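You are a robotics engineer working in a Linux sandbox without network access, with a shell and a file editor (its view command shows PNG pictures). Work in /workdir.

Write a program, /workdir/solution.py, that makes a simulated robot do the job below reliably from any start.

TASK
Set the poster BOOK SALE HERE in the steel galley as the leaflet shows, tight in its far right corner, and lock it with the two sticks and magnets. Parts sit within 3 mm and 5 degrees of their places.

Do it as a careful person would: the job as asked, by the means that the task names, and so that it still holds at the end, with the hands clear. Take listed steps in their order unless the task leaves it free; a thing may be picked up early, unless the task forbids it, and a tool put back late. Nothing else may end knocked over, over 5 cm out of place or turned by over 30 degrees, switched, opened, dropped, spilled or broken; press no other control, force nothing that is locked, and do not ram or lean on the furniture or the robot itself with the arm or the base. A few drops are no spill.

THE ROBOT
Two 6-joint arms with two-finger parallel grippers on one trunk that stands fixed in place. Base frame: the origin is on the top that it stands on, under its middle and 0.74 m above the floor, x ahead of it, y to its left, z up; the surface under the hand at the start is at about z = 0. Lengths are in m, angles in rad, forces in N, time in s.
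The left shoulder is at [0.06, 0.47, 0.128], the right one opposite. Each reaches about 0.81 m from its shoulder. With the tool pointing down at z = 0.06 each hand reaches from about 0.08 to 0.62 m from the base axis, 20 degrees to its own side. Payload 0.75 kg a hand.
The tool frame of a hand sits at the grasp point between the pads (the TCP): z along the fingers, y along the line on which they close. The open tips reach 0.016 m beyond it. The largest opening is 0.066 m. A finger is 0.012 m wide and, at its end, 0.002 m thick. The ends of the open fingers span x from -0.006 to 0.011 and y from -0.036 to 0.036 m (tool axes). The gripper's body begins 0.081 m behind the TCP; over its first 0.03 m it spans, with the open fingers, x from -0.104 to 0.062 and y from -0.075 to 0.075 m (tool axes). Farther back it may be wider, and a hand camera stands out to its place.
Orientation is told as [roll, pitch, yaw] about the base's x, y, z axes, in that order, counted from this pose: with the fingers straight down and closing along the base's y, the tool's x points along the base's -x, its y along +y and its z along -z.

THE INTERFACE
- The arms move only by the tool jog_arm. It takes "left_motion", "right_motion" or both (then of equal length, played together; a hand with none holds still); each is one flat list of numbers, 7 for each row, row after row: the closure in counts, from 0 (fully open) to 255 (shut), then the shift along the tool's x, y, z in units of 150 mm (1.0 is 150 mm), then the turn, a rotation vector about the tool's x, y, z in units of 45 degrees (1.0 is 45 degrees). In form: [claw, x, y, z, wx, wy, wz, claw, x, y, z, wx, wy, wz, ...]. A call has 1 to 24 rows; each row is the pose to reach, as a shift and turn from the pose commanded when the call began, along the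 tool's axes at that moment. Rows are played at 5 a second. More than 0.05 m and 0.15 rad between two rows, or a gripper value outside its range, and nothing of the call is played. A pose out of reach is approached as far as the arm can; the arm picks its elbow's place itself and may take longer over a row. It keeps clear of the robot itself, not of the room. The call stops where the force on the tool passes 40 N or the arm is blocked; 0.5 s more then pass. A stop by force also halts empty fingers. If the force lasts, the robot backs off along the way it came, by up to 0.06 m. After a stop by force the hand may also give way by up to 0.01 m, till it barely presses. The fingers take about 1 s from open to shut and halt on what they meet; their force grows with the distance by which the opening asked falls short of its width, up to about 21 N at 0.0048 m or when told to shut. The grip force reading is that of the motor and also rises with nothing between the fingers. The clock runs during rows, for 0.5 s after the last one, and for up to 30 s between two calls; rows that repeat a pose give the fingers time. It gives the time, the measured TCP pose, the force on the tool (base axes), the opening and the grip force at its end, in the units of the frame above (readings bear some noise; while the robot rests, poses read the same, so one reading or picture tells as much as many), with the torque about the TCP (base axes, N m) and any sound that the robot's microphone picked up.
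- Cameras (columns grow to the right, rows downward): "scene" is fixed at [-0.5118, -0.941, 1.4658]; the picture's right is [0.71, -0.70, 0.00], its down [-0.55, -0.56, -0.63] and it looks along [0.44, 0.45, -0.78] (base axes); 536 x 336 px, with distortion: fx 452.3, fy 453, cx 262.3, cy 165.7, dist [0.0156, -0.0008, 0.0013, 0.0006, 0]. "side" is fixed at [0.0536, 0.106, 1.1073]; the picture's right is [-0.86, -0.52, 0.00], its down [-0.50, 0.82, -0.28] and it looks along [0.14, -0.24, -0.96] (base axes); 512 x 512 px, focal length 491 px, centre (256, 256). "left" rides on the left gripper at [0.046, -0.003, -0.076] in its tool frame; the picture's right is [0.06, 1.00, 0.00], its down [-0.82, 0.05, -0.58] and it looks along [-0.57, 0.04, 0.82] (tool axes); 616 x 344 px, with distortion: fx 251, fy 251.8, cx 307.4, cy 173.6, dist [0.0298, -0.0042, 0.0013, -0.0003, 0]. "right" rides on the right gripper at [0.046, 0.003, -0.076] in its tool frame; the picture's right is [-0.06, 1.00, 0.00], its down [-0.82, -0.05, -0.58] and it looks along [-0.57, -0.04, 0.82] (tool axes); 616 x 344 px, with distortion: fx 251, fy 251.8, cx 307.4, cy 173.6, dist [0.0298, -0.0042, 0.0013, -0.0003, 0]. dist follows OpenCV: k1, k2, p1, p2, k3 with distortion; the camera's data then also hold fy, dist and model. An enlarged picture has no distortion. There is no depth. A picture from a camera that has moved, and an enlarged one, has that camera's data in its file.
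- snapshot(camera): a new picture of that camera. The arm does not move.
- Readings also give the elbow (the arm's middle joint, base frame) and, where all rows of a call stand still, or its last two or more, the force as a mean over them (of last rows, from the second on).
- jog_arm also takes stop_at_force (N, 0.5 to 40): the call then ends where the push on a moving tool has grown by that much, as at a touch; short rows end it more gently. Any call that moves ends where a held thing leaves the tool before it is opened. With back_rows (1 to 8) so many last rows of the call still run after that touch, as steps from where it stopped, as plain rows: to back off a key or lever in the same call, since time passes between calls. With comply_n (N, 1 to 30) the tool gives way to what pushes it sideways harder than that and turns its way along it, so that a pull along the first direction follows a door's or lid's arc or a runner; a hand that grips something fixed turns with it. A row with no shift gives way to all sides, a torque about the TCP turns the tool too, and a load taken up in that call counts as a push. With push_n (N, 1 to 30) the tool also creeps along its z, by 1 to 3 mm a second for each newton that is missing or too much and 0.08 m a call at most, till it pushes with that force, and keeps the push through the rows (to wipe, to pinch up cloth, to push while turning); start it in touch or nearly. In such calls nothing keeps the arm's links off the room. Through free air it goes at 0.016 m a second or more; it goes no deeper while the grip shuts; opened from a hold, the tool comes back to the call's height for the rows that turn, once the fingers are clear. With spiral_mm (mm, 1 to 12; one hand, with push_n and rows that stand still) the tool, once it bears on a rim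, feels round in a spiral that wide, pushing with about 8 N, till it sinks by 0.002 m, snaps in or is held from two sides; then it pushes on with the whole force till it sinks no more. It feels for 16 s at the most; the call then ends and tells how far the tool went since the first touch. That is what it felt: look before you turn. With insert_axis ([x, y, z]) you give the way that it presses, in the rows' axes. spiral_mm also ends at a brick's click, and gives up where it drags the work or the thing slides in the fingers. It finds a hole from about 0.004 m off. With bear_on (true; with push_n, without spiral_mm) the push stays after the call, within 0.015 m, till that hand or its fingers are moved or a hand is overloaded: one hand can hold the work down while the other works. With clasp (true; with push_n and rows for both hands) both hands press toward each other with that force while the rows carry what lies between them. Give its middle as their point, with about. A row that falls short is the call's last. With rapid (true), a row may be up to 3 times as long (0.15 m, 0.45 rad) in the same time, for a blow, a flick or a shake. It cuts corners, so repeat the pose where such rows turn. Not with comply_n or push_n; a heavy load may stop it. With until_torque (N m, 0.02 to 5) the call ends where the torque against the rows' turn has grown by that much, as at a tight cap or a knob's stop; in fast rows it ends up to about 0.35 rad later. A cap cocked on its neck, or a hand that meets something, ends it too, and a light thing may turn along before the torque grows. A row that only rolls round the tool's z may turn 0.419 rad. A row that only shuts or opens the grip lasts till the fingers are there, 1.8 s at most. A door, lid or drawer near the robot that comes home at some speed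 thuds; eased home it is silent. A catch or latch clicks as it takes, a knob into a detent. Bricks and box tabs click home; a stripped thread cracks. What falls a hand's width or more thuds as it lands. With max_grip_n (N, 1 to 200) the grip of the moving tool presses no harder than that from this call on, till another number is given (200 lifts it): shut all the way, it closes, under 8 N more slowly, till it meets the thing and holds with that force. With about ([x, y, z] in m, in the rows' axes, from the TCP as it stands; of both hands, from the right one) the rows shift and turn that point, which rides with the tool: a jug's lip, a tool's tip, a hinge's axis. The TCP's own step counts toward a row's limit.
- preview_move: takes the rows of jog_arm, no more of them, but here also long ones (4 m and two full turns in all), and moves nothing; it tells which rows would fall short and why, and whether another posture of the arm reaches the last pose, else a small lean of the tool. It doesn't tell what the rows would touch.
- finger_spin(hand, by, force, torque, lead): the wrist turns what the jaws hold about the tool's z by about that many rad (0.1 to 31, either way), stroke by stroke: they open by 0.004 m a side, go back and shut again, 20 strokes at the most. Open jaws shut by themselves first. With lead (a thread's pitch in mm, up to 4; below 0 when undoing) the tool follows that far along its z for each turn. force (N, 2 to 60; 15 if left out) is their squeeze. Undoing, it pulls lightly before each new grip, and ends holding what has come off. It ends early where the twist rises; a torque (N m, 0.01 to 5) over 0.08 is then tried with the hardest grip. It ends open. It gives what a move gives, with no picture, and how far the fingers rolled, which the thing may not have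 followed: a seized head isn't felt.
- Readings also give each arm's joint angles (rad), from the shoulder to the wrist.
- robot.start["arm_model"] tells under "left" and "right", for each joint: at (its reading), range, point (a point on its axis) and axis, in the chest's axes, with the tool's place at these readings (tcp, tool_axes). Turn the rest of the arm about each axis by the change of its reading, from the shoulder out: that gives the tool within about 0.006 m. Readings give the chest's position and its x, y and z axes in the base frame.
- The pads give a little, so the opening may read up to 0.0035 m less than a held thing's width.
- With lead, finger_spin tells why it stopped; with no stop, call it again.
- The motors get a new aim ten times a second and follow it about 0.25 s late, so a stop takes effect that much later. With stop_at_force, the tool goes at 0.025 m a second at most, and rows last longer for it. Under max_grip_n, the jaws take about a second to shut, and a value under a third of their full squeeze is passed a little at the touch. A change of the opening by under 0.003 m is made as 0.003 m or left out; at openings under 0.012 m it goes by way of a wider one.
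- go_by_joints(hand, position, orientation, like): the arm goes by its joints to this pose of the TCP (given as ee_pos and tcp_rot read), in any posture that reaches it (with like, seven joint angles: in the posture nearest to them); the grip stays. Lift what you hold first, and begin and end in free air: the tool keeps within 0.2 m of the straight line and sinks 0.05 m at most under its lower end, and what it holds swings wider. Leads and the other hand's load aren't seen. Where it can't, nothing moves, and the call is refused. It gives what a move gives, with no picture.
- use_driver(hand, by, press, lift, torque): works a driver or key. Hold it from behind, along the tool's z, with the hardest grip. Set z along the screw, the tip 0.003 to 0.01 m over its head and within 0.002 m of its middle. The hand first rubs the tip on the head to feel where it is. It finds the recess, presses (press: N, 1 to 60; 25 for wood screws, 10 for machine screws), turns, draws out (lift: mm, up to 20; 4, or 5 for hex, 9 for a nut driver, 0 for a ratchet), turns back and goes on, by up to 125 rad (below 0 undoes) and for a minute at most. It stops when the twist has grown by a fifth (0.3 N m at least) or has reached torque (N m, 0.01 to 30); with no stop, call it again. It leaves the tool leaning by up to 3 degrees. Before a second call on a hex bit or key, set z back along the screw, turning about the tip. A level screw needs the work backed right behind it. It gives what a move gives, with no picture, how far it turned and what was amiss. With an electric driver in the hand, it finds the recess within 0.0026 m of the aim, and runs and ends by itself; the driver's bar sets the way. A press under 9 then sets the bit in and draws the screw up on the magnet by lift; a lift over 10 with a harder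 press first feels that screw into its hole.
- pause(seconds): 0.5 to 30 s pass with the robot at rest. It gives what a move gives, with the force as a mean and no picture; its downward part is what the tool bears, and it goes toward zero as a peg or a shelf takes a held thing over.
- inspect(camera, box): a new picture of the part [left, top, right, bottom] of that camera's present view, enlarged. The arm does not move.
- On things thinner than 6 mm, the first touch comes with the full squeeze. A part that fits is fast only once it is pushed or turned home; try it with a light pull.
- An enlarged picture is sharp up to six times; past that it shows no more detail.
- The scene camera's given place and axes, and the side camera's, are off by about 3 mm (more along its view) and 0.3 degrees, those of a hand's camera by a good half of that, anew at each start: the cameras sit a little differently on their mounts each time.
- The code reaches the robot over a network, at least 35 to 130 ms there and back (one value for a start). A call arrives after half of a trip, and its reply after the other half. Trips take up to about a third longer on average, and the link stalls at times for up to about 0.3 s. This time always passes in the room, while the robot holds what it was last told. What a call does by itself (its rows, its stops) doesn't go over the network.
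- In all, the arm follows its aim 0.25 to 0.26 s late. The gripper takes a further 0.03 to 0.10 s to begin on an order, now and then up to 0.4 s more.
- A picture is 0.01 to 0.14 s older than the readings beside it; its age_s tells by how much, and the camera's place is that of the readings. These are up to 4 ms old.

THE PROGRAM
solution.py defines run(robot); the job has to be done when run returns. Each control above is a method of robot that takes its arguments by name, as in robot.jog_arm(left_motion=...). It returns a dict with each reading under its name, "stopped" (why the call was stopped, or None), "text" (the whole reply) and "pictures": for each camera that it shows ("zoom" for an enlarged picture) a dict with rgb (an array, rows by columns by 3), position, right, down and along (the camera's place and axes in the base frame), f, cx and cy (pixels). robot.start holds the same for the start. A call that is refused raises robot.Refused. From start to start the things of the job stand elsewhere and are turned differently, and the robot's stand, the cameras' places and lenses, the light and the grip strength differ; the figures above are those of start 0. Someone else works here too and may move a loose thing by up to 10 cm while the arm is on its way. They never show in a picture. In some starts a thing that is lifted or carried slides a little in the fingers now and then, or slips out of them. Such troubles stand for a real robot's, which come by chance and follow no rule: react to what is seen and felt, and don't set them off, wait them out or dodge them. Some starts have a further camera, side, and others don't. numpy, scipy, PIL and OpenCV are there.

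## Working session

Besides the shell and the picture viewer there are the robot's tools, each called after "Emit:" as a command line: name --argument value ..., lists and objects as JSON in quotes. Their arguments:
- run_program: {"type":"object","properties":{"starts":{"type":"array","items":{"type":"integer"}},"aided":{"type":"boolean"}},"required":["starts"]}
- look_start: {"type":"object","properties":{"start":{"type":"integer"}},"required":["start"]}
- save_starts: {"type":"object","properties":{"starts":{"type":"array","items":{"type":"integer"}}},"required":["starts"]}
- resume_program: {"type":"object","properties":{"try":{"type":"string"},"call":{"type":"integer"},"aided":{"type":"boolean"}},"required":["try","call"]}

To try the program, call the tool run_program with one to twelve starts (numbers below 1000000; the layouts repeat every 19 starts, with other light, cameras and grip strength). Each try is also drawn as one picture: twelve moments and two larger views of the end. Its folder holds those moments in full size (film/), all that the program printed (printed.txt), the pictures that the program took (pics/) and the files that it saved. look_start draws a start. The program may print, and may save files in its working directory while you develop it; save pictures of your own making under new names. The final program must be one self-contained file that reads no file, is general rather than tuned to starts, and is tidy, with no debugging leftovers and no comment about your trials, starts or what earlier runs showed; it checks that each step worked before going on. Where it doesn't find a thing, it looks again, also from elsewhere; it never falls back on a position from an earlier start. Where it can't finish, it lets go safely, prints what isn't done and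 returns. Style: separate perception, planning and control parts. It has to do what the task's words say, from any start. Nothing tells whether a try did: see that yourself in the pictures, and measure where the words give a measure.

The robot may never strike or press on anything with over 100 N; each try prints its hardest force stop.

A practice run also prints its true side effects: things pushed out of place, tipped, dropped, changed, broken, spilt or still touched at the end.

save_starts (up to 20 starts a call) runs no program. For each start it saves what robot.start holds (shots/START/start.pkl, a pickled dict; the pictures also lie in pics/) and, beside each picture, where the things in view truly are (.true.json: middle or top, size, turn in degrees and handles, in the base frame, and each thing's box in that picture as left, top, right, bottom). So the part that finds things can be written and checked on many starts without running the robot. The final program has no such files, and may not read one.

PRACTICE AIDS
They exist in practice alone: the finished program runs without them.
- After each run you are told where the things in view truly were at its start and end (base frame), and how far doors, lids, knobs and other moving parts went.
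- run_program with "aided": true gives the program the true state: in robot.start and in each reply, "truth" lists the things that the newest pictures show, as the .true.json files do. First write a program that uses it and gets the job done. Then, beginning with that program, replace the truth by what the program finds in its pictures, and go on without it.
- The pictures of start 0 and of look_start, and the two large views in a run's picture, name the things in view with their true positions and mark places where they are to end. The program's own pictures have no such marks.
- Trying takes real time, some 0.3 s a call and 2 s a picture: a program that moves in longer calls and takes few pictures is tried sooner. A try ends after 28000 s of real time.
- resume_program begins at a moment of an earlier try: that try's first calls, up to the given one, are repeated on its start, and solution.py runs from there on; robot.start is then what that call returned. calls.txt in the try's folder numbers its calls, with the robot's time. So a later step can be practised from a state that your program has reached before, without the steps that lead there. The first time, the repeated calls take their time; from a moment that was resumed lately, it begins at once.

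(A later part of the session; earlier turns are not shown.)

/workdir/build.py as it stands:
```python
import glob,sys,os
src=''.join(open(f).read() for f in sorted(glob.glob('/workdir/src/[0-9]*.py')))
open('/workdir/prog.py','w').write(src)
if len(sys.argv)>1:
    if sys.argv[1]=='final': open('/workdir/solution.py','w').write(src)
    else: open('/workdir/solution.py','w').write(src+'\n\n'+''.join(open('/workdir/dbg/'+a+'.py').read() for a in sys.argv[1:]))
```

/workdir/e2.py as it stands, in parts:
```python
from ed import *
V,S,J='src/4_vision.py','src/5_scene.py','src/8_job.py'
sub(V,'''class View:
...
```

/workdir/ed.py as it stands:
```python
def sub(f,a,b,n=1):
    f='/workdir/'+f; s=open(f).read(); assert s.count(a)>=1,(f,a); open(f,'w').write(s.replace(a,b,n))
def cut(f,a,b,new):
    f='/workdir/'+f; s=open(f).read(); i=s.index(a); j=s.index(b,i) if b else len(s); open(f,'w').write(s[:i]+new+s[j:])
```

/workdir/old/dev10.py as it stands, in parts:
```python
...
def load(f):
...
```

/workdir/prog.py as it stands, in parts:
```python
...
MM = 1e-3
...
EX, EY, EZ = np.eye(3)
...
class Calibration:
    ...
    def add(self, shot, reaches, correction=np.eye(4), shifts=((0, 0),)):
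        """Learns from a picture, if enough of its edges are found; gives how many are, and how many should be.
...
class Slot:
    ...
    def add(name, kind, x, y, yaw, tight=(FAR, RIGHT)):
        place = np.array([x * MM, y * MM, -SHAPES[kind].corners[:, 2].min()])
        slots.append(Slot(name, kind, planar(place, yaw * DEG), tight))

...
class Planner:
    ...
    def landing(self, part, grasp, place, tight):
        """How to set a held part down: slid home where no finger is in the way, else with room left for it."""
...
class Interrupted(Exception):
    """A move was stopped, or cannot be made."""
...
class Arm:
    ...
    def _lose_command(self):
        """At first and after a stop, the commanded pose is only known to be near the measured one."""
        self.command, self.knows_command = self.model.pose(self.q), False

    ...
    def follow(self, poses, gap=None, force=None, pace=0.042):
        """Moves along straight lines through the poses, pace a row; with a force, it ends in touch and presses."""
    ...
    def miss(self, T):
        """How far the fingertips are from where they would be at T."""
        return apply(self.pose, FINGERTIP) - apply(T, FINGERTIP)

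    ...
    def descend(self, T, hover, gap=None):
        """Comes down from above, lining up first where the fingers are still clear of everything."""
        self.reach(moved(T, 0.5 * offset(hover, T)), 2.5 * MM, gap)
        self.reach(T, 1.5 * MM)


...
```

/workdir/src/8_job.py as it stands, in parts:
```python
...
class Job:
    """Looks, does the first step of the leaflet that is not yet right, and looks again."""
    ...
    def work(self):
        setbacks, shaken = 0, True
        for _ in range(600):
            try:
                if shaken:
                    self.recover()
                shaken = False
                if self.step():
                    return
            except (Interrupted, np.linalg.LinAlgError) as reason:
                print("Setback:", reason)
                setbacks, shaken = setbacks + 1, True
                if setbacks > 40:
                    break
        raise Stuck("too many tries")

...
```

```bash
cd /workdir && sed -n 1,324p src/6_planning.py; echo .......; sed -n 366,530p src/6_planning.py
```

```text
# ======================================================================================
# Planning
# ======================================================================================

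POSTER = ("BOOK", "SALE", "HERE")
FAR, RIGHT = EX, -EY  # in the galley's frame
HOVER = 48 * MM  # from how far above a grasp or a push the hand looks and comes down
MARGIN = 2.5 * MM  # the least room wanted beside a finger


@dataclass(eq=False)
class Slot:
    """A part's place in the galley's frame, and the directions in which it has to lie tight."""
    name: str
    kind: str
    T: np.ndarray
    tight: tuple


def leaflet_steps():
    """The slots in the order in which the leaflet fills them."""
    slots = []

    def add(name, kind, x, y, yaw, tight=(FAR, RIGHT)):
        place = np.array([x * MM, y * MM, -SHAPES[kind].corners[:, 2].min()])
        slots.append(Slot(name, kind, planar(place, yaw * DEG), tight))

    for row, word in enumerate(POSTER):
        if row:
            add(f"the strip after {POSTER[row - 1]}", "strip", 4 - 50 * row, 60, 90)
        for i, letter in enumerate(word):
            add(f"letter {i + 1} ({letter}) of {word}", letter, -21 - 50 * row, 15 + 30 * i, -90)
    add("the foot stick", "foot stick", -152, 59, 90)
    add("the side stick", "side stick", -70, 130, 0)
    add("the foot magnet", "magnet", -173, 59, 90, (FAR,))
    add("the side magnet", "magnet", -70, 151, 0, (RIGHT,))
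    return slots


def like_poses(kind, T):
    """The poses in which a part looks as it does at T."""
    return [T] if kind in GLYPHS and kind != "O" else [T, T @ planar((0, 0, 0), np.pi)]


def misfit(scene, slot, part):
    """The part's offset from the slot, in the galley's axes."""
    T = inv(scene.galley.T) @ part.T
    return min((offset(T, place) for place in like_poses(slot.kind, slot.T)), key=lambda d: norm(d[3:]))


def occupants(scene, slots):
    """For each slot, the part that lies flat in it or a short push away from it."""
    found = {}
    for slot in slots:
        best = 24 * MM
        for part in scene.parts:
            if part.kind == slot.kind and part not in found.values():
                d = misfit(scene, slot, part)
                if norm(d[:2]) < best and abs(d[2]) < 3 * MM and norm(d[3:5]) < 8 * DEG and abs(d[5]) < 20 * DEG:
                    best, found[slot] = norm(d[:2]), part
    return found


def looseness(scene, slot, part, direction):
    """How far the part's hindmost corner has yet to go in that direction."""
    d = misfit(scene, slot, part)
    across = np.abs(np.cross(direction, EZ) @ slot.T[:3, :3]) @ part.shape.size
    return -d[:3] @ direction + abs(d[5]) * across / 4


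def hindmost(slot, direction, filled):
    """The last of the filled slots in the line behind this one."""
    last = slot
    for other in filled:
        line = apply(inv(other.T), slot.T[:3, 3] + (other.T[:3, 3] - slot.T[:3, 3]) @ direction * direction)
        in_line = (np.abs(line[:2]) < SHAPES[other.kind].size[:2] / 2).all()
        if in_line and (other.T[:3, 3] - last.T[:3, 3]) @ direction < 0:
            last = other
    return last


def intruders(scene, slot, filled):
    """The parts that lie in the galley where the hand needs room for the slot."""
    points = apply(scene.galley.T @ slot.T, SHAPES[slot.kind].core)
    return [part for part in scene.parts if part not in filled.values() and scene.in_galley(part.centre, 15 * MM)
            and distance_to(points, [part]) < 28 * MM]


def tool_pose(tip, yaw, lean):
    """The tool with its fingertips at tip, its camera looking toward yaw and its fingers leaning that way."""
    R = expm(yaw * EZ) @ expm(-lean * EY) @ TOOL_DOWN
    return frame(R, tip - R @ FINGERTIP)


def finger_points():
    points = []
    for z in np.r_[16:-14:-2.5, -14:-73:-8] * MM:
        ring = np.array([[np.interp(-z, -FINGER_RINGS[:, 0, 2], FINGER_RINGS[:, i, axis]) for axis in range(3)]
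                         for i in (0, 1, 3, 2, 0)])
        for a, b in zip(ring, ring[1:]):
            count = int(np.ceil(norm(b - a) / (3 * MM if z > -14 * MM else 10 * MM)))
            points += list(np.linspace(a, b, count, endpoint=False))
    return np.array(points)


FINGER_POINTS = finger_points()
HAND_POINTS = np.vstack([box_surface(box, 16 * MM) for box in HAND_BOXES])


def distance_to(points, bodies):
    """The least distance from the points to the bodies and the robot's columns, up to 30 mm."""
    least = 30 * MM
    low, high = points.min(0) - least, points.max(0) + least
    for body in bodies:
        corners = body.corners()
        if (corners.max(0) > low).all() and (corners.min(0) < high).all():
            least = min(least, body.distance(points[points[:, 2] < corners[:, 2].max() + 30 * MM]))
    for x, y, radius, height in COLUMNS:
        if (low[:2] - radius < (x, y)).all() and (high[:2] + radius > (x, y)).all():
            least = min(least, np.maximum(norm(points[:, :2] - (x, y), axis=1) - radius, points[:, 2] - height).min())
    return least


def shortfall(value, wanted):
    return (max(wanted - value, 0) / wanted) ** 2


def posture_cost(model, T):
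    """Grows as the arm nears the end of its reach or of a joint's range; infinite beyond."""
    q = model.readings_for(T)
    if q is None:
        return np.inf
    stretch = model.stretch(model.pose(q))
    room = min((q - model.limits[:, 0]).min(), (model.limits[:, 1] - q).min(), q[4] - 0.15)
    if stretch > 0.589 or room < 0.09:
        return np.inf
    return 2 * (max(stretch - 0.53, 0) / 0.05) ** 3 + 2 * shortfall(room, 0.3)


def cheapest(options, first_cost, complete):
    """The cheapest plan that the robot allows; complete gives an option's plan, at no less than its first cost."""
    queue = [(first_cost(option), i, option, None) for i, option in enumerate(options)]
    heapq.heapify(queue)
    while queue and queue[0][0] < 60:
        cost, i, option, plan = heapq.heappop(queue)
        if plan is None:
            plan = complete(option, cost)
            heapq.heappush(queue, (plan.cost, i, option, plan))
        elif plan.is_allowed():
            return plan
    return None


@dataclass
class Grasp:
    """A way to hold a part: the tool's pose in the part's frame, and the part's width between the pads."""
    T: np.ndarray
    width: float
    cost: float

    @property
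    def lean(self):
        return np.arctan2(-self.T[2, 0], -self.T[2, 2])


def grasps_of(part):
    """Grasps from above; a bar is held off its middle, so that the camera sees both of its ends."""
    shape, centre = part.shape, 0.0
    if part.is_tumbled:
        yield from grasps_of_tumbled(part)
        return
    if shape.letter:
        ways, height, shifts = [(0, 42 * MM, 0), (np.pi / 2, 30 * MM, 1.5)], 11 * MM, {0: 0, -6: 0.7, 6: 0.7}
    elif shape.is_bar:
        ways, height, shifts = [(0, shape.size[1], 0)], 8.5 * MM, {0: 0, -12: 0.7, 25: 2.5, 50: 4}
        centre = 35 * MM - shape.size[0] / 2
    else:
        ways, height, shifts = [(0, 8 * MM, 0)], 19 * MM, {0: 0}
    for (yaw, width, cost), flip, lean, shift in itertools.product(ways, (0, np.pi), range(-28, 46, 7), shifts):
        tip = (centre + shift * MM) * expm((yaw + flip) * EZ)[:, 0] + (shape.corners[:, 2].min() + height) * EZ
        yield Grasp(tool_pose(tip, yaw + flip, lean * DEG), width, cost + shifts[shift] + (lean / 28) ** 2)


def grasps_of_tumbled(part):
    """Grasps across a lying bar, or along the axis about which a block or magnet can be rolled."""
    level, box = frame(turn_toward(part.up, EZ)), part.shape.boxes[0]
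    for axis, sign in itertools.product((1, 2) if part.shape.is_bar else (0, 1), (1, -1)):
        closing = sign * level[:3, axis]
        for lean in range(-35, 50, 7) if abs(closing[2]) < 0.1 else ():
            T = tool_pose(apply(level, box.mean(0)), np.arctan2(-closing[0], closing[1]), lean * DEG)
            toward_end = (part.shape.size[0] / 2 - 35 * MM) * np.sign(T[0, 0]) * EX
            shift = toward_end if part.shape.is_bar else 3 * MM * T[:3, 2]
            yield Grasp(inv(level) @ shifted(T, shift), box[1, axis] - box[0, axis], (lean / 28) ** 2)


class Planner:
    """Chooses the hand, the grasp, the push and the route that leave the most room."""

    def __init__(self, scene, arms):
        self.scene, self.arms = scene, arms
        self.failures = []  # true tool poses at which a step did not work

    def finger_room(self, T, gap, obstacles):
        return distance_to(apply(T, np.vstack(on_both_fingers(FINGER_POINTS, gap))), obstacles)

    def hand_cost(self, T, gap, obstacles):
        """Grows as the hand's body nears anything, or the fingertips the ground."""
        hand, tips = apply(T, HAND_POINTS), apply(T, np.vstack(on_both_fingers(FINGER_RINGS[0], gap)))
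        room = min(distance_to(hand, obstacles), (hand[:, 2] - self.scene.level(hand)).min())
        above = max((tips[:, 2] - self.scene.level(tips, 2 * MM)).min(), -2.5 * MM)
        return 16 * shortfall(room, 12 * MM) + 10 * shortfall(above, 3 * MM)

    def approach_cost(self, arm, hover):
        """Favours the hand that is there already, and what has not failed before."""
        def apart(A, B):
            d = offset(A, B)
            return norm(d[:3]) / 0.1 + norm(d[3:]) / 0.4

        return 0.8 * min(apart(hover, arm.pose), 1) + sum(2 * np.exp(-apart(hover, T)) for T in self.failures)

    # ---- carrying

    def transfer(self, parts, slot):
        """The best way to bring one of the parts to the slot, or first to set one upright."""
        upright = [part for part in parts if not part.is_tumbled]
        if not upright:
            return self.righting(parts[0])
        tight = [self.scene.galley.T[:3, :3] @ direction for direction in slot.tight]
        return self._bring(upright, like_poses(slot.kind, self.scene.galley.T @ slot.T), tight, 5)

    def righting(self, part):
        """The best way to roll a block or magnet nearly a quarter turn, or to pick up a bar for a handover."""
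        if part.shape.is_bar:
            return self._carry([part], [part.T], []) or self.drag(part)
        goals = [EZ] if part.up[2] > -0.9 else [EX, -EX, EY, -EY]
        turn = (84 if -0.9 < part.up[2] < -0.1 else 80) * DEG
        places = [T for goal in goals for T in self.free_spots(part, turn_toward(part.up, goal, turn) @ part.up)[:16]]
        return self._bring([part], places, [], 12)

    def handover(self, giver, load):
        """Where a hand offers a lying bar, rolled by 45 degrees, and the other's plan to take it upright."""
        taker, ways = self.arms[1 - self.arms.index(giver)], []
        for x, flip in itertools.product((0.24, 0.3), (0 * EX, EX, EY, EZ)):
            bar = Body(load.kind, frame(expm(giver.model.side * 44 * DEG * EX), (x, 0, 0.12)))
            offer = bar.T @ frame(expm(np.pi * flip)) @ inv(load.T)
            for grasp in grasps_of(bar):
                take = bar.T @ grasp.T
                if grasp.cost == 0 and offer[2, 2] < 0 and offer[:3, 0] @ take[:3, 0] < 0:
                    cost = posture_cost(giver.model, offer) + posture_cost(taker.model, take)
                    hover = take @ frame(p=-HOVER * EZ)
                    ways.append((offer, Transfer(taker, cost, hover, bar, grasp, grasp.width + 30 * MM, bar.T, [])))
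        return min(ways, key=lambda way: way[1].cost)

    def _bring(self, parts, places, tight, fair_cost):
        """The best way to bring one of the parts to one of the places, at once or by way of a free spot."""
        best = self._carry(parts, places, tight)
        for spot in self.free_spots(parts[0])[:6] if best is None or best.cost > fair_cost else ():
            onward = self._carry([Body(parts[0].kind, spot)], places, tight, parts)
            first = onward and self._carry(parts, like_poses(parts[0].kind, spot), [])
            if first:
                first.cost += onward.cost + 3
                best = first if best is None or first.cost < best.cost else best
                if first.cost < fair_cost + 4:
                    break
        return best

    def set_aside(self, part):
        """The best way to take a part out of the galley."""
        spots = [T for T in self.free_spots(part) if not self.scene.in_galley(T[:3, 3])]
        return self._carry([part], spots[:8], [])

    def free_spots(self, part, up=None):
        """Poses for the part with room around it, lying as now or with that side up; the most central first."""
        scene, spots = self.scene, []
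        level = frame(turn_toward(part.up if up is None else up, EZ))
        corners = apply(level, part.shape.corners)
        around = box_surface(np.array([corners.min(0), corners.max(0)]), 10 * MM)
        yaws = (-90, 0, 90, 180) if part.shape.letter or part.is_tumbled else (90, 0)
        for x, y, yaw in itertools.product(np.arange(0.13, 0.46, 0.03), np.arange(-0.27, 0.28, 0.03), yaws):
            T = planar((x, y, scene.level(np.array([x, y, 0])) - corners[:, 2].min()), yaw * DEG)
            points = apply(T, around)
            flat = np.ptp(np.r_[scene.level(points, 8 * MM), scene.level(points, -8 * MM)]) == 0
            clings = part.kind == "magnet" and scene.in_galley(T[:3, 3])
            if flat and not clings and distance_to(points, scene.obstacles(part)) > 28 * MM:
                spots.append((np.hypot(x - 0.27, y) + 0.04 * (yaw != -90), T @ level))
        chosen = []
        for _, T in sorted(spots, key=lambda spot: spot[0]):
            if all(norm(offset(T, other) * [10, 10, 0, 0, 0, 1]) > 0.8 for other in chosen):
                chosen.append(T)
        return chosen

    def _carry(self, parts, places, tight, absent=()):
        reach = {}

        def reach_cost(arm, grasp, T):
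            key = (id(arm), id(grasp), id(T))
            if key not in reach:
                reach[key] = posture_cost(arm.model, shifted(T @ grasp.T, HOVER * EZ))
            return reach[key]

        def first_cost(option):
            arm, part, grasp, place = option
            if place[2, :3] @ grasp.T[:3, 2] > -0.55:
                return np.inf
            cost = grasp.cost + bool(tight) * (max(grasp.lean / DEG - 14, 0) / 8) ** 2 + reach_cost(arm, grasp, place)
            if cost < np.inf:
                cost += reach_cost(arm, grasp, part.T)
            if cost < np.inf:
                cost += self.approach_cost(arm, self.above(part, grasp))
            return cost

        def complete(option, cost):
            arm, part, grasp, place = option
            pick = part.T @ grasp.T
            room = self.finger_room(pick, grasp.width + 10 * MM, self.scene.obstacles(part, *absent))
            wide = min(grasp.width + np.clip(5 * MM + room, 6 * MM, 24 * MM), FULL_GAP)
            crowding, gap = min((self.hand_cost(pick, gap, self.scene.obstacles(*absent)) + risk, gap)
                                for gap, risk in ((wide, 0), (grasp.width + 6 * MM, 15)))
            cost += crowding + 20 * shortfall((5 * MM + room) / 2, 6 * MM)
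            landing = self.landing(part, grasp, place, tight)
            return Transfer(arm, cost + landing.cost, self.above(part, grasp), part, grasp, gap, place, tight)

.......

    # ---- pushing

    def push(self, slot, direction, filled):
        """The best way to push a slot's part tight through the parts behind it; a magnet there is set anew."""
        last = hindmost(slot, direction, filled)
        if last.kind == "magnet":
            return self.transfer([filled[last]], last)
        part, galley, sideways = filled[last], self.scene.galley.T, np.cross(EZ, direction)
        depth, width = (np.abs(d @ last.T[:3, :3]) @ part.shape.size for d in (direction, sideways))
        aside = np.clip((slot.T[:3, 3] - last.T[:3, 3]) @ sideways, *np.array([-1, 1]) * max(width / 2 - 30 * MM, 0))
        end = last.T[:3, 3] - depth / 2 * direction + (aside + misfit(self.scene, last, part)[:3] @ sideways) * sideways
        travel = (end - apply(inv(galley), part.corners())) @ direction
        height = (4.5 if part.shape.letter else 3.2) * MM
        end, forward = apply(galley, [*end[:2], height]), galley[:3, :3] @ direction
        start = end - (travel.max() + 7 * MM) * forward
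        snug = galley[:3, :3] @ (sum(last.tight) @ sideways * sideways)
        widest = np.clip(width - 2 * abs(aside) - 14 * MM, 0, 60 * MM)

        def pose(tip, lean):
            T = tool_pose(tip, np.arctan2(forward[1], forward[0]), lean * DEG)
            return shifted(T, 5 * MM * T[:3, 0] * [1, 1, 0] + 5 * MM * np.sin(lean * DEG) * EZ)

        def first_cost(option):
            arm, lean, gap = option
            hover = shifted(pose(start, lean), HOVER * EZ)
            return (max(posture_cost(arm.model, hover), posture_cost(arm.model, pose(end, lean)))
                    + ((lean - 27) / 15) ** 2 + 1 - gap / max(widest, MM) + self.approach_cost(arm, hover))

        def complete(option, cost):
            arm, lean, gap = option
            first, final = pose(start, lean), pose(end + MM * snug, lean)
            moving = [filled[slot], part]
            room = min(self.finger_room(first, gap, self.scene.obstacles()),
                       self.finger_room(shifted(final, -4 * MM * forward), gap, self.scene.obstacles(*moving)))
            cost += 8 * shortfall(room, 3.5 * MM) + self.hand_cost(first, gap, self.scene.obstacles())
            return Push(arm, cost, shifted(first, HOVER * EZ), {each: filled[each] for each in (slot, last)},
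                        forward, first, final, gap)

        gaps = {0.0} | {gap for gap in (widest, 0.6 * widest) if gap > 13 * MM}
        return cheapest(itertools.product(self.arms, range(22, 47, 4), gaps), first_cost, complete)

    def drag(self, bar):
        """The best way to draw a lying bar away from the board's edge, with the fingertips on top of it."""
        away = unit(np.cross(bar.T[:3, 0], EZ))
        away *= np.sign(away @ (bar.centre - self.scene.board.centre))
        tip = np.r_[bar.centre[:2], BOARD_Z + 3 * MM] + 2 * MM * away
        stroke, gap, plans = 20 * MM * away, 40 * MM, []
        for arm, side, lean in itertools.product(self.arms, (1, -1), range(-14, 15, 7)):
            start = tool_pose(tip, np.arctan2(side * away[1], side * away[0]), lean * DEG)
            hover = shifted(start, HOVER * EZ)
            cost = (lean / 14) ** 2 + self.approach_cost(arm, hover)
            for T in (start, shifted(start, stroke)):
                cost += posture_cost(arm.model, shifted(T, HOVER * EZ)) + self.hand_cost(T, gap, self.scene.obstacles())
            plans.append(Drag(arm, cost, hover, bar, start, stroke, gap))
        return min((plan for plan in plans if plan.cost < 60), key=lambda plan: plan.cost, default=None)

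    # ---- looking and travelling

    def viewpoint(self, arm, point, height, yaw, lean):
        """A pose for a picture of the point, drawn toward the shoulder till it is in easy reach."""
        ahead = expm(yaw * EZ)[:, 0]
        tip = np.r_[point[:2], height] + (0.02 - height * np.tan(max(lean, 0))) * ahead
        inward = unit((arm.model.shoulder + 0.2 * EX - tip) * [1, 1, 0])
        for step in np.arange(0, 0.25, 0.02):
            T = tool_pose(tip + step * inward, yaw, lean)
            if posture_cost(arm.model, T) < 1 and distance_to(apply(T, HAND_POINTS), self.scene.obstacles()) > 25 * MM:
                return T
        return None

    def inspection(self, point, earlier):
        """A close look down on the point, from another side than the earlier looks."""
        looks = []
        for arm, yaw, lean in itertools.product(self.arms, (0, 90, -90, 180), (-20, 0)):
            T = self.viewpoint(arm, point, 0.085, yaw * DEG, lean * DEG)
            if T is not None:
                astray = norm((apply(T, FINGERTIP) - point)[:2])
                repeats = sum(2 * np.exp(-norm(offset(T, other) * [10, 10, 10, 1, 1, 1])) for other in earlier)
                looks.append(Look(arm, (astray / 0.03) ** 2 + lean / 40 + repeats + self.approach_cost(arm, T), T))
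        return min(looks, key=lambda look: look.cost, default=None)

    def route(self, arm, goal, load=None):
        """Poses from the arm's own to the goal, above the parts and around the leaflet and the mast."""
        model, obstacles = arm.model, self.scene.obstacles()
        points = np.vstack([HAND_POINTS[::3], *on_both_fingers(FINGER_RINGS.reshape(-1, 3), arm.gap)])
        if load:
            points = np.vstack([points, apply(load.T, load.shape.corners)])
        safe = max([part.corners()[:, 2].max() for part in self.scene.parts] + [0.034]) + 17 * MM

        def raised(T):
            return shifted(T, max(safe - apply(T, points)[:, 2].min(), 0) * EZ)

        ends = [raised(arm.pose), raised(goal)]
        a, b = (model.readings_for(T) for T in ends)
        if a is None or b is None:
            return None
        rough = [model.true_pose(q) for q in np.linspace(a, b, 7)]
        steps = np.abs([offset(A, B) for A, B in zip(rough, rough[1:])])
        count = int(6 * max(norm(steps[:, :3], axis=1).max() / 0.04, norm(steps[:, 3:], axis=1).max() / 0.135)) + 1
        best = (-np.inf, None)
        for bend in np.array([0, -30, 30, -60, 60, -100, 100]) * MM:
            way = [raised(shifted(model.true_pose(a + share * (b - a)), bend * np.sin(np.pi * share) * EX))
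                   for share in np.arange(1, count) / count]
            if all(model.readings_for(T) is not None for T in way):
                room = min([distance_to(apply(T, points), obstacles) for T in way] + [15 * MM])
                best = max(best, (room, [ends[0], *way, ends[1], goal]), key=lambda pair: pair[0])
                if room >= 15 * MM:
                    break
        return best[1]


@dataclass
class Look:
    arm: "Arm"
    cost: float
    hover: np.ndarray

    def is_allowed(self):
        return True


@dataclass
class Transfer(Look):
    part: Body
    grasp: Grasp
    gap: float
    place: np.ndarray
    tight: list
    setbacks: int = 0
    is_diverted: bool = False  # whether the part has to go to a free spot

    def is_allowed(self):
        """Close to the robot's body, the robot itself is asked whether the hand can get to the part."""
        pick = self.part.T @ self.grasp.T
        points = np.vstack([HAND_POINTS, *on_both_fingers(FINGER_POINTS, FULL_GAP)])
        return distance_to(apply(pick, points), []) > 28 * MM or self.arm.can_descend(pick, self.hover, self.gap)

    @property
    def is_nudge(self):
        return norm(offset(self.part.T, self.place) * [1, 1, 1, 0.05, 0.05, 0.05]) < 10 * MM


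@dataclass
class Push(Look):
    parts: dict
    direction: np.ndarray
    start: np.ndarray
    end: np.ndarray
    gap: float


@dataclass
class Drag(Look):
    bar: Body
    start: np.ndarray
    stroke: np.ndarray
    gap: float
```

```bash
cd /workdir && python - <<'E'
from ed import *
sub('src/8_job.py','''            except (Interrupted, np.linalg.LinAlgError) as reason:
''','''            except (Interrupted, ValueError) as reason:  # the latter from a fit or a plan with nothing to go on
''')
E
python -c "import numpy as np; print(issubclass(np.linalg.LinAlgError,ValueError))"
cat > dbg/snap.py <<'E'
# fault injection: a stop in each phase of the first lowering of each magnet
import re as _re
PHASE=int((_re.findall(r'start(\d+)',_os.getcwd()) or [0])[-1])%3
HIT=set()
_set_down=Job.set_down
def set_down(s,arm,landing):
    key=tuple((s.carrying.place[:2,3]*20).round())
    if s.load.kind!='magnet' or not s.carrying.tight or key in HIT: return _set_down(s,arm,landing)
    HIT.add(key)
    arm.descend(landing.low,landing.hover)
    if PHASE>0: arm.follow(landing.way[:1],force=landing.slide,pace=6*MM)
    if PHASE>1: arm.follow(landing.way[1:],force=landing.slide-EZ,pace=6*MM)
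    say('INJECT',PHASE,arm.miss(landing.way[-1])*1e3)
    arm._lose_command(); raise Interrupted('injected')
Job.set_down=set_down
E
python build.py rec full snap && python -c "import solution" && cat dbg/full.py | head -50
```

```text
True
LOOKS=open('looks.pkl','wb') if LOG else None
def yaw_of(T): return np.arctan2(T[1, 0] - T[0, 1], T[0, 0] + T[1, 1])
def desc(p): return "%s(%s y%.0f t%.0f s%.2f b%.1f)"%(p.kind," ".join("%.0f"%v for v in p.centre*1e3),yaw_of(p.T)/DEG,np.arccos(np.clip(p.T[2,2],-1,1))/DEG,p.score,p.belief)
def pack(p): return (p.kind,p.T,p.cov,p.belief,p.score,p.sharpest)
_look=Job.look
def look(s,arm):
    sc=s.scene; before=list(sc.parts); t=_time.process_time()
    state=dict(pic=REC.npic,hand=arm.hand,parts=[pack(p) for p in sc.parts],galley=sc.galley.T,board=sc.board.T,leaflet=[(l.T,l.shape.boxes[0]) for l in sc.leaflet],load=s.load and pack(s.load),errors=arm.model.errors,mount=arm.model.mount,read_mount=arm.model.read_mount,gap=arm.gap,gains=arm.model.gains)
    if LOOKS: _pk.dump(state,LOOKS); LOOKS.flush()
    L=s.load and s.load.T
    _look(s,arm)
    F=arm.model.local_fix; tip=apply(arm.pose,FINGERTIP)
    say('  look',arm.hand[0],'fix',(apply(F,tip)-tip)*1e3,'%.1f'%(norm(logm(F[:3,:3]))/DEG),'cpu %.1f'%(_time.process_time()-t),
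        ('load %s %s s%.2f'%(offset(s.load.T,L)[:3]*1e3,offset(s.load.T,L)[3:]/DEG,s.load.score)) if s.load else '',
        *['GONE '+desc(p) for p in before if p not in sc.parts],*['NEW '+desc(p) for p in sc.parts if p not in before],
        '|',*['%s %.1f %.1f %.1f s%.2f;'%(k.kind[:4],*misfit(sc,k,p)[:2]*1e3,misfit(sc,k,p)[5]/DEG,p.score) for k,p in list(s.filled().items())[-3:]])
Job.look=look
_np=Job.next_plan
def next_plan(s):
    t=_time.process_time(); slot,p=_np(s); t='cpu %.1f'%(_time.process_time()-t)
    if p is None: say('plan',slot and slot.name,None)
    elif type(p) is Drag: say('plan',slot.name,'DRAG',p.arm.hand,'cost %.1f'%p.cost,desc(p.bar))
    elif type(p) is Look: say('plan',slot.name,'LOOK',p.arm.hand,'cost %.1f'%p.cost)
    elif isinstance(p,Push): say('plan',slot.name,'PUSH',p.arm.hand,'cost %.1f'%p.cost,p.direction,'gap %.0f lean %.0f'%(p.gap*1e3,np.arccos(-p.start[2,2])/DEG),[k.kind for k in p.parts],t)
    else: say('plan',slot.name,'FETCH' if p.tight else 'RELAY',p.arm.hand,'cost %.1f'%p.cost,desc(p.part),'w %.0f gap %.0f lean %.0f'%(p.grasp.width*1e3,p.gap*1e3,np.arcsin(-p.grasp.T[2,0])/DEG),t)
    return slot,p
Job.next_plan=next_plan
_survey=Job.survey
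def survey(s):
    _survey(s); say('galley',s.scene.galley.centre*1e3,*[desc(p) for p in s.scene.parts])
Job.survey=survey
_rec=Job.recover
def recover(s):
    say('RECOVER',repr(getattr(s,'why',None))); _rec(s)
Job.recover=recover
_step=Job.step
def step(s):
    try: return _step(s)
    except Interrupted as e: s.why=str(e)[:200]; raise
Job.step=step
_grip=Arm.grip
def grip(s,gap):
    _grip(s,gap); say('   grip %.0f -> %.1f'%(gap*1e3,s.gap*1e3))
Arm.grip=grip
```

Emit:
run_program --starts '[177,178,179,180,181,182,183,184,185]'

```text
start 177: the program ran to its end; ended at 1313 s after 697 calls; force stops 0; side effects: none; picture: runs/032_start177/film.png
truly, at the start (base frame, m): letter b block middle [0.279, -0.43, 0.021], turned -35.0 degrees; letter o block middle [0.212, 0.175, 0.021], turned 12.0 degrees; letter o block middle [0.344, -0.405, 0.021], turned -26.0 degrees; letter k block middle [0.174, 0.384, 0.012], turned -65.0 degrees; thin spacing strip middle [0.355, 0.171, 0.017], turned 25.0 degrees; letter s block middle [0.236, -0.245, 0.021], turned 115.0 degrees; letter a block middle [0.304, 0.38, 0.021], turned 8.0 degrees; letter l block middle [0.385, 0.282, 0.021], turned -58.0 degrees; letter e block middle [0.173, 0.06, 0.012], turned -125.0 degrees; thin spacing strip middle [0.5, 0.11, 0.017], turned -5.0 degrees; letter h block middle [0.506, 0.163, 0.021], turned 110.0 degrees; letter e block middle [0.212, -0.382, 0.021], turned -176.0 degrees; letter r block middle [0.172, -0.25, 0.012], turned -116.0 degrees; letter e block middle [0.326, -0.277, 0.021], turned 84.0 degrees; long side stick middle [0.405, -0.245, 0.017], turned -90.0 degrees; short foot stick middle [0.453, -0.268, 0.017], turned 96.0 degrees
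truly, at the end (base frame, m): letter b block middle [0.418, -0.116, 0.025], turned -90.0 degrees; letter o block middle [0.418, -0.056, 0.025], turned -90.0 degrees; letter o block middle [0.418, -0.086, 0.025], turned 90.0 degrees; letter k block middle [0.418, -0.026, 0.025], turned -90.0 degrees; thin spacing strip middle [0.393, -0.071, 0.021], turned -90.0 degrees; letter s block middle [0.368, -0.116, 0.025], turned -90.0 degrees; letter a block middle [0.368, -0.086, 0.025], turned -90.0 degrees; letter l block middle [0.368, -0.056, 0.025], turned -90.0 degrees; letter e block middle [0.318, -0.027, 0.025], turned -90.0 degrees; thin spacing strip middle [0.343, -0.071, 0.021], turned -90.0 degrees; letter h block middle [0.318, -0.117, 0.025], turned -90.0 degrees; letter e block middle [0.318, -0.087, 0.025], turned -90.0 degrees; letter r block middle [0.318, -0.057, 0.025], turned -90.0 degrees; letter e block middle [0.368, -0.026, 0.025], turned -90.0 degrees; long side stick middle [0.368, -0.001, 0.021], turned -180.0 degrees; short foot stick middle [0.287, -0.072, 0.021], turned -90.0 degrees
The poster is set and locked.
wall 2357 cpu 91 calls 697 pics 158 MB 158

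start 178: the program ran to its end; ended at 1331 s after 700 calls; force stops 0; side effects: none; picture: runs/032_start178/film.png
truly, at the start (base frame, m): letter b block middle [0.169, -0.361, 0.012], turned 51.0 degrees; letter o block middle [0.244, 0.443, 0.021], turned 12.0 degrees; letter o block middle [0.333, -0.154, 0.021], turned -88.0 degrees; letter k block middle [0.14, 0.083, 0.012], turned 165.0 degrees; thin spacing strip middle [0.49, 0.047, 0.017], turned -105.0 degrees; letter s block middle [0.248, -0.196, 0.021], turned 2.0 degrees; letter a block middle [0.4, 0.294, 0.021], turned -20.0 degrees; letter l block middle [0.379, 0.385, 0.021], turned -112.0 degrees; letter e block middle [0.193, 0.245, 0.017], turned 52.0 degrees; thin spacing strip middle [0.518, 0.283, 0.016], turned 129.0 degrees; letter h block middle [0.508, 0.383, 0.021], turned -77.0 degrees; letter e block middle [0.184, -0.247, 0.012], turned -26.0 degrees; letter r block middle [0.199, -0.099, 0.018], turned 149.0 degrees; letter e block middle [0.371, -0.304, 0.021], turned -122.0 degrees; long side stick middle [0.405, -0.145, 0.017], turned -90.0 degrees; short foot stick middle [0.46, -0.145, 0.017], turned -90.0 degrees
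truly, at the end (base frame, m): letter b block middle [0.419, -0.016, 0.025], turned -90.0 degrees; letter o block middle [0.419, 0.014, 0.025], turned 90.0 degrees; letter o block middle [0.419, 0.044, 0.025], turned -90.0 degrees; letter k block middle [0.419, 0.074, 0.025], turned -90.0 degrees; thin spacing strip middle [0.344, 0.028, 0.021], turned -90.0 degrees; letter s block middle [0.37, -0.016, 0.025], turned -90.0 degrees; letter a block middle [0.369, 0.014, 0.025], turned -90.0 degrees; letter l block middle [0.369, 0.043, 0.025], turned -90.0 degrees; letter e block middle [0.369, 0.073, 0.025], turned -90.0 degrees; thin spacing strip middle [0.394, 0.029, 0.021], turned 90.0 degrees; letter h block middle [0.32, -0.017, 0.025], turned -90.0 degrees; letter e block middle [0.319, 0.073, 0.025], turned -90.0 degrees; letter r block middle [0.319, 0.043, 0.025], turned -90.0 degrees; letter e block middle [0.319, 0.013, 0.025], turned -90.0 degrees; long side stick middle [0.37, 0.099, 0.021], turned -180.0 degrees; short foot stick middle [0.288, 0.029, 0.021], turned -90.0 degrees
The poster is set and locked.
wall 2532 cpu 87 calls 700 pics 163 MB 158

start 179: the program ran to its end; ended at 1335 s after 693 calls; force stops 0; side effects: none; picture: runs/032_start179/film.png
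truly, at the start (base frame, m): letter b block middle [0.169, -0.297, 0.012], turned 39.0 degrees; letter o block middle [0.222, 0.458, 0.021], turned -6.0 degrees; letter o block middle [0.333, -0.154, 0.021], turned -88.0 degrees; letter k block middle [0.286, 0.269, 0.021], turned 138.0 degrees; thin spacing strip middle [0.521, 0.213, 0.008], turned -89.0 degrees; letter s block middle [0.255, -0.154, 0.021], turned -90.0 degrees; letter a block middle [0.386, 0.404, 0.021], turned 71.0 degrees; letter l block middle [0.423, 0.225, 0.021], turned 151.0 degrees; letter e block middle [0.169, 0.128, 0.012], turned -143.0 degrees; thin spacing strip middle [0.379, 0.462, 0.017], turned -168.0 degrees; letter h block middle [0.493, 0.436, 0.021], turned 107.0 degrees; letter e block middle [0.228, -0.23, 0.021], turned -21.0 degrees; letter r block middle [0.172, -0.111, 0.012], turned 96.0 degrees; letter e block middle [0.333, -0.259, 0.021], turned 22.0 degrees; long side stick middle [0.405, -0.145, 0.017], turned -90.0 degrees; short foot stick middle [0.445, -0.121, 0.017], turned 86.0 degrees
truly, at the end (base frame, m): letter b block middle [0.419, -0.017, 0.025], turned -90.0 degrees; letter o block middle [0.419, 0.013, 0.025], turned 90.0 degrees; letter o block middle [0.419, 0.043, 0.025], turned -90.0 degrees; letter k block middle [0.419, 0.073, 0.025], turned -90.0 degrees; thin spacing strip middle [0.344, 0.028, 0.021], turned -90.0 degrees; letter s block middle [0.369, -0.017, 0.025], turned -90.0 degrees; letter a block middle [0.369, 0.013, 0.025], turned -90.0 degrees; letter l block middle [0.369, 0.043, 0.025], turned -90.0 degrees; letter e block middle [0.369, 0.073, 0.025], turned -90.0 degrees; thin spacing strip middle [0.394, 0.028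, 0.021], turned 90.0 degrees; letter h block middle [0.319, -0.017, 0.025], turned -90.0 degrees; letter e block middle [0.319, 0.073, 0.025], turned -90.0 degrees; letter r block middle [0.319, 0.043, 0.025], turned -90.0 degrees; letter e block middle [0.319, 0.013, 0.025], turned -90.0 degrees; long side stick middle [0.369, 0.098, 0.021], turned 0.0 degrees; short foot stick middle [0.288, 0.027, 0.021], turned 90.0 degrees
The poster is set and locked.
wall 2413 cpu 116 calls 693 pics 162 MB 159

start 180: the program ran to its end; ended at 1259 s after 694 calls; force stops 0; side effects: none; picture: runs/032_start180/film.png
truly, at the start (base frame, m): letter b block middle [0.201, -0.408, 0.018], turned 168.0 degrees; letter o block middle [0.106, 0.072, 0.012], turned -100.0 degrees; letter o block middle [0.332, -0.275, 0.021], turned -50.0 degrees; letter k block middle [0.177, 0.314, 0.012], turned -77.0 degrees; thin spacing strip middle [0.297, 0.224, 0.017], turned -88.0 degrees; letter s block middle [0.175, -0.182, 0.012], turned -56.0 degrees; letter a block middle [0.488, -0.043, 0.021], turned -150.0 degrees; letter l block middle [0.387, 0.366, 0.021], turned 161.0 degrees; letter e block middle [0.188, 0.147, 0.016], turned 77.0 degrees; thin spacing strip middle [0.518, 0.175, 0.016], turned -32.0 degrees; letter h block middle [0.352, 0.165, 0.021], turned 175.0 degrees; letter e block middle [0.169, -0.3, 0.012], turned 161.0 degrees; letter r block middle [0.237, -0.22, 0.021], turned 173.0 degrees; letter e block middle [0.376, -0.459, 0.02], turned -41.0 degrees; long side stick middle [0.392, -0.283, 0.017], turned -87.0 degrees; short foot stick middle [0.46, -0.245, 0.017], turned -90.0 degrees
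truly, at the end (base frame, m): letter b block middle [0.419, -0.116, 0.025], turned -90.0 degrees; letter o block middle [0.419, -0.056, 0.025], turned -90.0 degrees; letter o block middle [0.419, -0.086, 0.025], turned -90.0 degrees; letter k block middle [0.419, -0.026, 0.025], turned -90.0 degrees; thin spacing strip middle [0.394, -0.071, 0.021], turned 90.0 degrees; letter s block middle [0.369, -0.116, 0.025], turned -90.0 degrees; letter a block middle [0.369, -0.086, 0.025], turned -90.0 degrees; letter l block middle [0.369, -0.056, 0.025], turned -90.0 degrees; letter e block middle [0.319, -0.026, 0.025], turned -90.0 degrees; thin spacing strip middle [0.344, -0.071, 0.021], turned -90.0 degrees; letter h block middle [0.319, -0.116, 0.025], turned -90.0 degrees; letter e block middle [0.319, -0.086, 0.025], turned -90.0 degrees; letter r block middle [0.319, -0.056, 0.025], turned -90.0 degrees; letter e block middle [0.369, -0.026, 0.025], turned -90.0 degrees; long side stick middle [0.37, -0.001, 0.021], turned -180.0 degrees; short foot stick middle [0.288, -0.072, 0.021], turned -90.0 degrees
Setback: a move fell short
Setback: something is in the hand's way
The poster is set and locked.
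wall 2271 cpu 87 calls 694 pics 153 MB 158

start 181: the program ran to its end; ended at 1098 s after 572 calls; force stops 0; side effects: none; picture: runs/032_start181/film.png
truly, at the start (base frame, m): letter b block middle [0.116, -0.2, 0.012], turned 69.0 degrees; letter o block middle [0.233, 0.185, 0.021], turned 48.0 degrees; letter o block middle [0.32, -0.289, 0.021], turned -158.0 degrees; letter k block middle [0.174, 0.33, 0.012], turned 46.0 degrees; thin spacing strip middle [0.427, 0.347, 0.017], turned 19.0 degrees; letter s block middle [0.241, -0.257, 0.021], turned 172.0 degrees; letter a block middle [0.3, 0.354, 0.021], turned -85.0 degrees; letter l block middle [0.348, 0.133, 0.021], turned -65.0 degrees; letter e block middle [0.171, 0.091, 0.012], turned 98.0 degrees; thin spacing strip middle [0.448, 0.213, 0.017], turned -149.0 degrees; letter h block middle [0.487, 0.123, 0.021], turned 7.0 degrees; letter e block middle [0.222, -0.446, 0.021], turned 19.0 degrees; letter r block middle [0.198, -0.191, 0.018], turned 56.0 degrees; letter e block middle [0.284, -0.451, 0.021], turned 17.0 degrees; long side stick middle [0.405, -0.245, 0.017], turned -90.0 degrees; short foot stick middle [0.447, -0.312, 0.017], turned 86.0 degrees
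truly, at the end (base frame, m): letter b block middle [0.419, -0.116, 0.025], turned -90.0 degrees; letter o block middle [0.419, -0.056, 0.025], turned -90.0 degrees; letter o block middle [0.419, -0.086, 0.025], turned 90.0 degrees; letter k block middle [0.419, -0.026, 0.025], turned -90.0 degrees; thin spacing strip middle [0.344, -0.071, 0.021], turned -90.0 degrees; letter s block middle [0.369, -0.116, 0.025], turned -90.0 degrees; letter a block middle [0.369, -0.086, 0.025], turned -90.0 degrees; letter l block middle [0.369, -0.056, 0.025], turned -90.0 degrees; letter e block middle [0.319, -0.026, 0.025], turned -90.0 degrees; thin spacing strip middle [0.394, -0.071, 0.021], turned 90.0 degrees; letter h block middle [0.319, -0.116, 0.025], turned -90.0 degrees; letter e block middle [0.369, -0.026, 0.025], turned -90.0 degrees; letter r block middle [0.319, -0.056, 0.025], turned -90.0 degrees; letter e block middle [0.319, -0.086, 0.025], turned -90.0 degrees; long side stick middle [0.37, -0.001, 0.021], turned 0.0 degrees; short foot stick middle [0.288, -0.072, 0.021], turned 90.0 degrees
The poster is set and locked.
wall 1896 cpu 65 calls 572 pics 136 MB 158

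start 182: the program ran to its end; ended at 1247 s after 640 calls; force stops 0; side effects: none; picture: runs/032_start182/film.png
truly, at the start (base frame, m): letter b block middle [0.223, -0.34, 0.021], turned -125.0 degrees; letter o block middle [0.268, 0.389, 0.021], turned 178.0 degrees; letter o block middle [0.306, -0.258, 0.021], turned 0.0 degrees; letter k block middle [0.196, 0.336, 0.017], turned -7.0 degrees; thin spacing strip middle [0.31, 0.405, 0.017], turned -86.0 degrees; letter s block middle [0.18, -0.128, 0.012], turned 2.0 degrees; letter a block middle [0.494, 0.163, 0.021], turned -81.0 degrees; letter l block middle [0.367, 0.378, 0.021], turned 152.0 degrees; letter e block middle [0.229, 0.154, 0.021], turned -66.0 degrees; thin spacing strip middle [0.518, 0.084, 0.016], turned -25.0 degrees; letter h block middle [0.503, 0.31, 0.021], turned -115.0 degrees; letter e block middle [0.222, -0.415, 0.018], turned -140.0 degrees; letter r block middle [0.241, -0.207, 0.021], turned -36.0 degrees; letter e block middle [0.447, -0.369, 0.021], turned -9.0 degrees; long side stick middle [0.405, -0.195, 0.017], turned -90.0 degrees; short foot stick middle [0.46, -0.195, 0.017], turned -90.0 degrees
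truly, at the end (base frame, m): letter b block middle [0.419, -0.066, 0.025], turned -90.0 degrees; letter o block middle [0.419, -0.006, 0.025], turned -90.0 degrees; letter o block middle [0.419, -0.036, 0.025], turned 90.0 degrees; letter k block middle [0.419, 0.024, 0.025], turned -90.0 degrees; thin spacing strip middle [0.394, -0.021, 0.021], turned -90.0 degrees; letter s block middle [0.369, -0.066, 0.025], turned -90.0 degrees; letter a block middle [0.369, -0.036, 0.025], turned -90.0 degrees; letter l block middle [0.369, -0.006, 0.025], turned -90.0 degrees; letter e block middle [0.369, 0.024, 0.025], turned -90.0 degrees; thin spacing strip middle [0.344, -0.021, 0.021], turned -90.0 degrees; letter h block middle [0.319, -0.066, 0.025], turned -90.0 degrees; letter e block middle [0.319, 0.024, 0.025], turned -90.0 degrees; letter r block middle [0.319, -0.006, 0.025], turned -90.0 degrees; letter e block middle [0.319, -0.036, 0.025], turned -90.0 degrees; long side stick middle [0.37, 0.049, 0.021], turned -180.0 degrees; short foot stick middle [0.288, -0.022, 0.021], turned -90.0 degrees
The poster is set and locked.
wall 2288 cpu 89 calls 640 pics 149 MB 159

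start 183: the program ran to its end; ended at 1389 s after 740 calls; force stops 0; side effects: none; picture: runs/032_start183/film.png
truly, at the start (base frame, m): letter b block middle [0.226, -0.365, 0.018], turned 53.0 degrees; letter o block middle [0.262, 0.291, 0.021], turned -106.0 degrees; letter o block middle [0.289, -0.283, 0.021], turned -31.0 degrees; letter k block middle [0.165, 0.318, 0.012], turned 177.0 degrees; thin spacing strip middle [0.5, 0.286, 0.017], turned -108.0 degrees; letter s block middle [0.173, -0.089, 0.012], turned 102.0 degrees; letter a block middle [0.518, 0.131, 0.018], turned 157.0 degrees; letter l block middle [0.399, 0.472, 0.021], turned -116.0 degrees; letter e block middle [0.181, 0.212, 0.012], turned 62.0 degrees; thin spacing strip middle [0.45, 0.265, 0.017], turned -90.0 degrees; letter h block middle [0.4, 0.411, 0.021], turned 131.0 degrees; letter e block middle [0.166, 0.015, 0.012], turned 83.0 degrees; letter r block middle [0.234, -0.122, 0.021], turned 2.0 degrees; letter e block middle [0.371, -0.26, 0.021], turned -26.0 degrees; long side stick middle [0.405, -0.145, 0.017], turned -90.0 degrees; short foot stick middle [0.466, -0.26, 0.017], turned -64.0 degrees
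truly, at the end (base frame, m): letter b block middle [0.419, -0.016, 0.025], turned -90.0 degrees; letter o block middle [0.419, 0.014, 0.025], turned 90.0 degrees; letter o block middle [0.419, 0.044, 0.025], turned -90.0 degrees; letter k block middle [0.419, 0.074, 0.025], turned -90.0 degrees; thin spacing strip middle [0.344, 0.029, 0.021], turned 90.0 degrees; letter s block middle [0.369, -0.016, 0.025], turned -90.0 degrees; letter a block middle [0.369, 0.014, 0.025], turned -90.0 degrees; letter l block middle [0.369, 0.044, 0.025], turned -90.0 degrees; letter e block middle [0.319, 0.074, 0.025], turned -90.0 degrees; thin spacing strip middle [0.394, 0.029, 0.021], turned 90.0 degrees; letter h block middle [0.319, -0.016, 0.025], turned -90.0 degrees; letter e block middle [0.369, 0.074, 0.025], turned -90.0 degrees; letter r block middle [0.319, 0.044, 0.025], turned -90.0 degrees; letter e block middle [0.319, 0.014, 0.025], turned -90.0 degrees; long side stick middle [0.37, 0.099, 0.021], turned -180.0 degrees; short foot stick middle [0.288, 0.028, 0.021], turned -90.0 degrees
Setback: stopped in row 7 (left hand): the held thing left the tool; the commanded pose is now the measured one
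Setback: stopped in row 6 (right hand): the held thing left the tool; the commanded pose is now the measured one
The poster is set and locked.
wall 2628 cpu 103 calls 740 pics 165 MB 161

start 184: the program ran to its end; ended at 1220 s after 645 calls; force stops 0; side effects: none; picture: runs/032_start184/film.png
truly, at the start (base frame, m): letter b block middle [0.191, -0.353, 0.016], turned -10.0 degrees; letter o block middle [0.258, 0.359, 0.021], turned 9.0 degrees; letter o block middle [0.322, -0.315, 0.021], turned -178.0 degrees; letter k block middle [0.169, 0.27, 0.012], turned 80.0 degrees; thin spacing strip middle [0.467, 0.199, 0.017], turned -156.0 degrees; letter s block middle [0.175, -0.281, 0.012], turned -56.0 degrees; letter a block middle [0.508, 0.306, 0.021], turned 15.0 degrees; letter l block middle [0.408, 0.276, 0.021], turned 105.0 degrees; letter e block middle [0.2, 0.12, 0.018], turned 36.0 degrees; thin spacing strip middle [0.496, 0.08, 0.017], turned -64.0 degrees; letter h block middle [0.312, 0.307, 0.021], turned -97.0 degrees; letter e block middle [0.141, -0.069, 0.012], turned 15.0 degrees; letter r block middle [0.266, -0.166, 0.021], turned -94.0 degrees; letter e block middle [0.487, -0.427, 0.021], turned -137.0 degrees; long side stick middle [0.405, -0.245, 0.017], turned -90.0 degrees; short foot stick middle [0.482, -0.226, 0.017], turned -81.0 degrees
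truly, at the end (base frame, m): letter b block middle [0.418, -0.117, 0.025], turned -90.0 degrees; letter o block middle [0.418, -0.057, 0.025], turned 90.0 degrees; letter o block middle [0.418, -0.087, 0.025], turned 90.0 degrees; letter k block middle [0.418, -0.027, 0.025], turned -90.0 degrees; thin spacing strip middle [0.393, -0.072, 0.021], turned 90.0 degrees; letter s block middle [0.368, -0.117, 0.025], turned -90.0 degrees; letter a block middle [0.368, -0.087, 0.025], turned -90.0 degrees; letter l block middle [0.368, -0.057, 0.025], turned -90.0 degrees; letter e block middle [0.318, -0.027, 0.025], turned -90.0 degrees; thin spacing strip middle [0.343, -0.072, 0.021], turned -90.0 degrees; letter h block middle [0.319, -0.117, 0.025], turned -90.0 degrees; letter e block middle [0.318, -0.087, 0.025], turned -90.0 degrees; letter r block middle [0.318, -0.057, 0.025], turned -90.0 degrees; letter e block middle [0.368, -0.027, 0.025], turned -90.0 degrees; long side stick middle [0.369, -0.002, 0.021], turned 0.0 degrees; short foot stick middle [0.287, -0.072, 0.021], turned 90.0 degrees
The poster is set and locked.
wall 2291 cpu 80 calls 645 pics 147 MB 159

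start 185: the program ran to its end; ended at 1135 s after 608 calls; force stops 0; side effects: none; picture: runs/032_start185/film.png
truly, at the start (base frame, m): letter b block middle [0.199, -0.431, 0.018], turned -83.0 degrees; letter o block middle [0.227, 0.363, 0.021], turned 102.0 degrees; letter o block middle [0.444, -0.45, 0.021], turned 113.0 degrees; letter k block middle [0.169, 0.224, 0.012], turned 90.0 degrees; thin spacing strip middle [0.405, 0.165, 0.017], turned -90.0 degrees; letter s block middle [0.255, -0.197, 0.021], turned 165.0 degrees; letter a block middle [0.453, 0.233, 0.021], turned 1.0 degrees; letter l block middle [0.337, 0.206, 0.021], turned 161.0 degrees; letter e block middle [0.2, 0.142, 0.017], turned -2.0 degrees; thin spacing strip middle [0.48, 0.123, 0.017], turned -23.0 degrees; letter h block middle [0.337, 0.104, 0.021], turned 100.0 degrees; letter e block middle [0.191, -0.349, 0.017], turned 45.0 degrees; letter r block middle [0.176, -0.286, 0.012], turned -54.0 degrees; letter e block middle [0.299, -0.26, 0.021], turned -143.0 degrees; long side stick middle [0.405, -0.245, 0.017], turned -90.0 degrees; short foot stick middle [0.46, -0.245, 0.017], turned -90.0 degrees
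truly, at the end (base frame, m): letter b block middle [0.418, -0.116, 0.025], turned -90.0 degrees; letter o block middle [0.418, -0.056, 0.025], turned -90.0 degrees; letter o block middle [0.418, -0.086, 0.025], turned -90.0 degrees; letter k block middle [0.418, -0.026, 0.025], turned -90.0 degrees; thin spacing strip middle [0.393, -0.071, 0.021], turned -90.0 degrees; letter s block middle [0.368, -0.116, 0.025], turned -90.0 degrees; letter a block middle [0.368, -0.086, 0.025], turned -90.0 degrees; letter l block middle [0.368, -0.056, 0.025], turned -90.0 degrees; letter e block middle [0.318, -0.026, 0.025], turned -90.0 degrees; thin spacing strip middle [0.343, -0.071, 0.021], turned -90.0 degrees; letter h block middle [0.318, -0.116, 0.025], turned -90.0 degrees; letter e block middle [0.368, -0.026, 0.025], turned -90.0 degrees; letter r block middle [0.318, -0.056, 0.025], turned -90.0 degrees; letter e block middle [0.318, -0.086, 0.025], turned -90.0 degrees; long side stick middle [0.369, -0.001, 0.021], turned 0.0 degrees; short foot stick middle [0.287, -0.071, 0.021], turned -90.0 degrees
The poster is set and locked.
wall 2066 cpu 77 calls 608 pics 139 MB 158
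```

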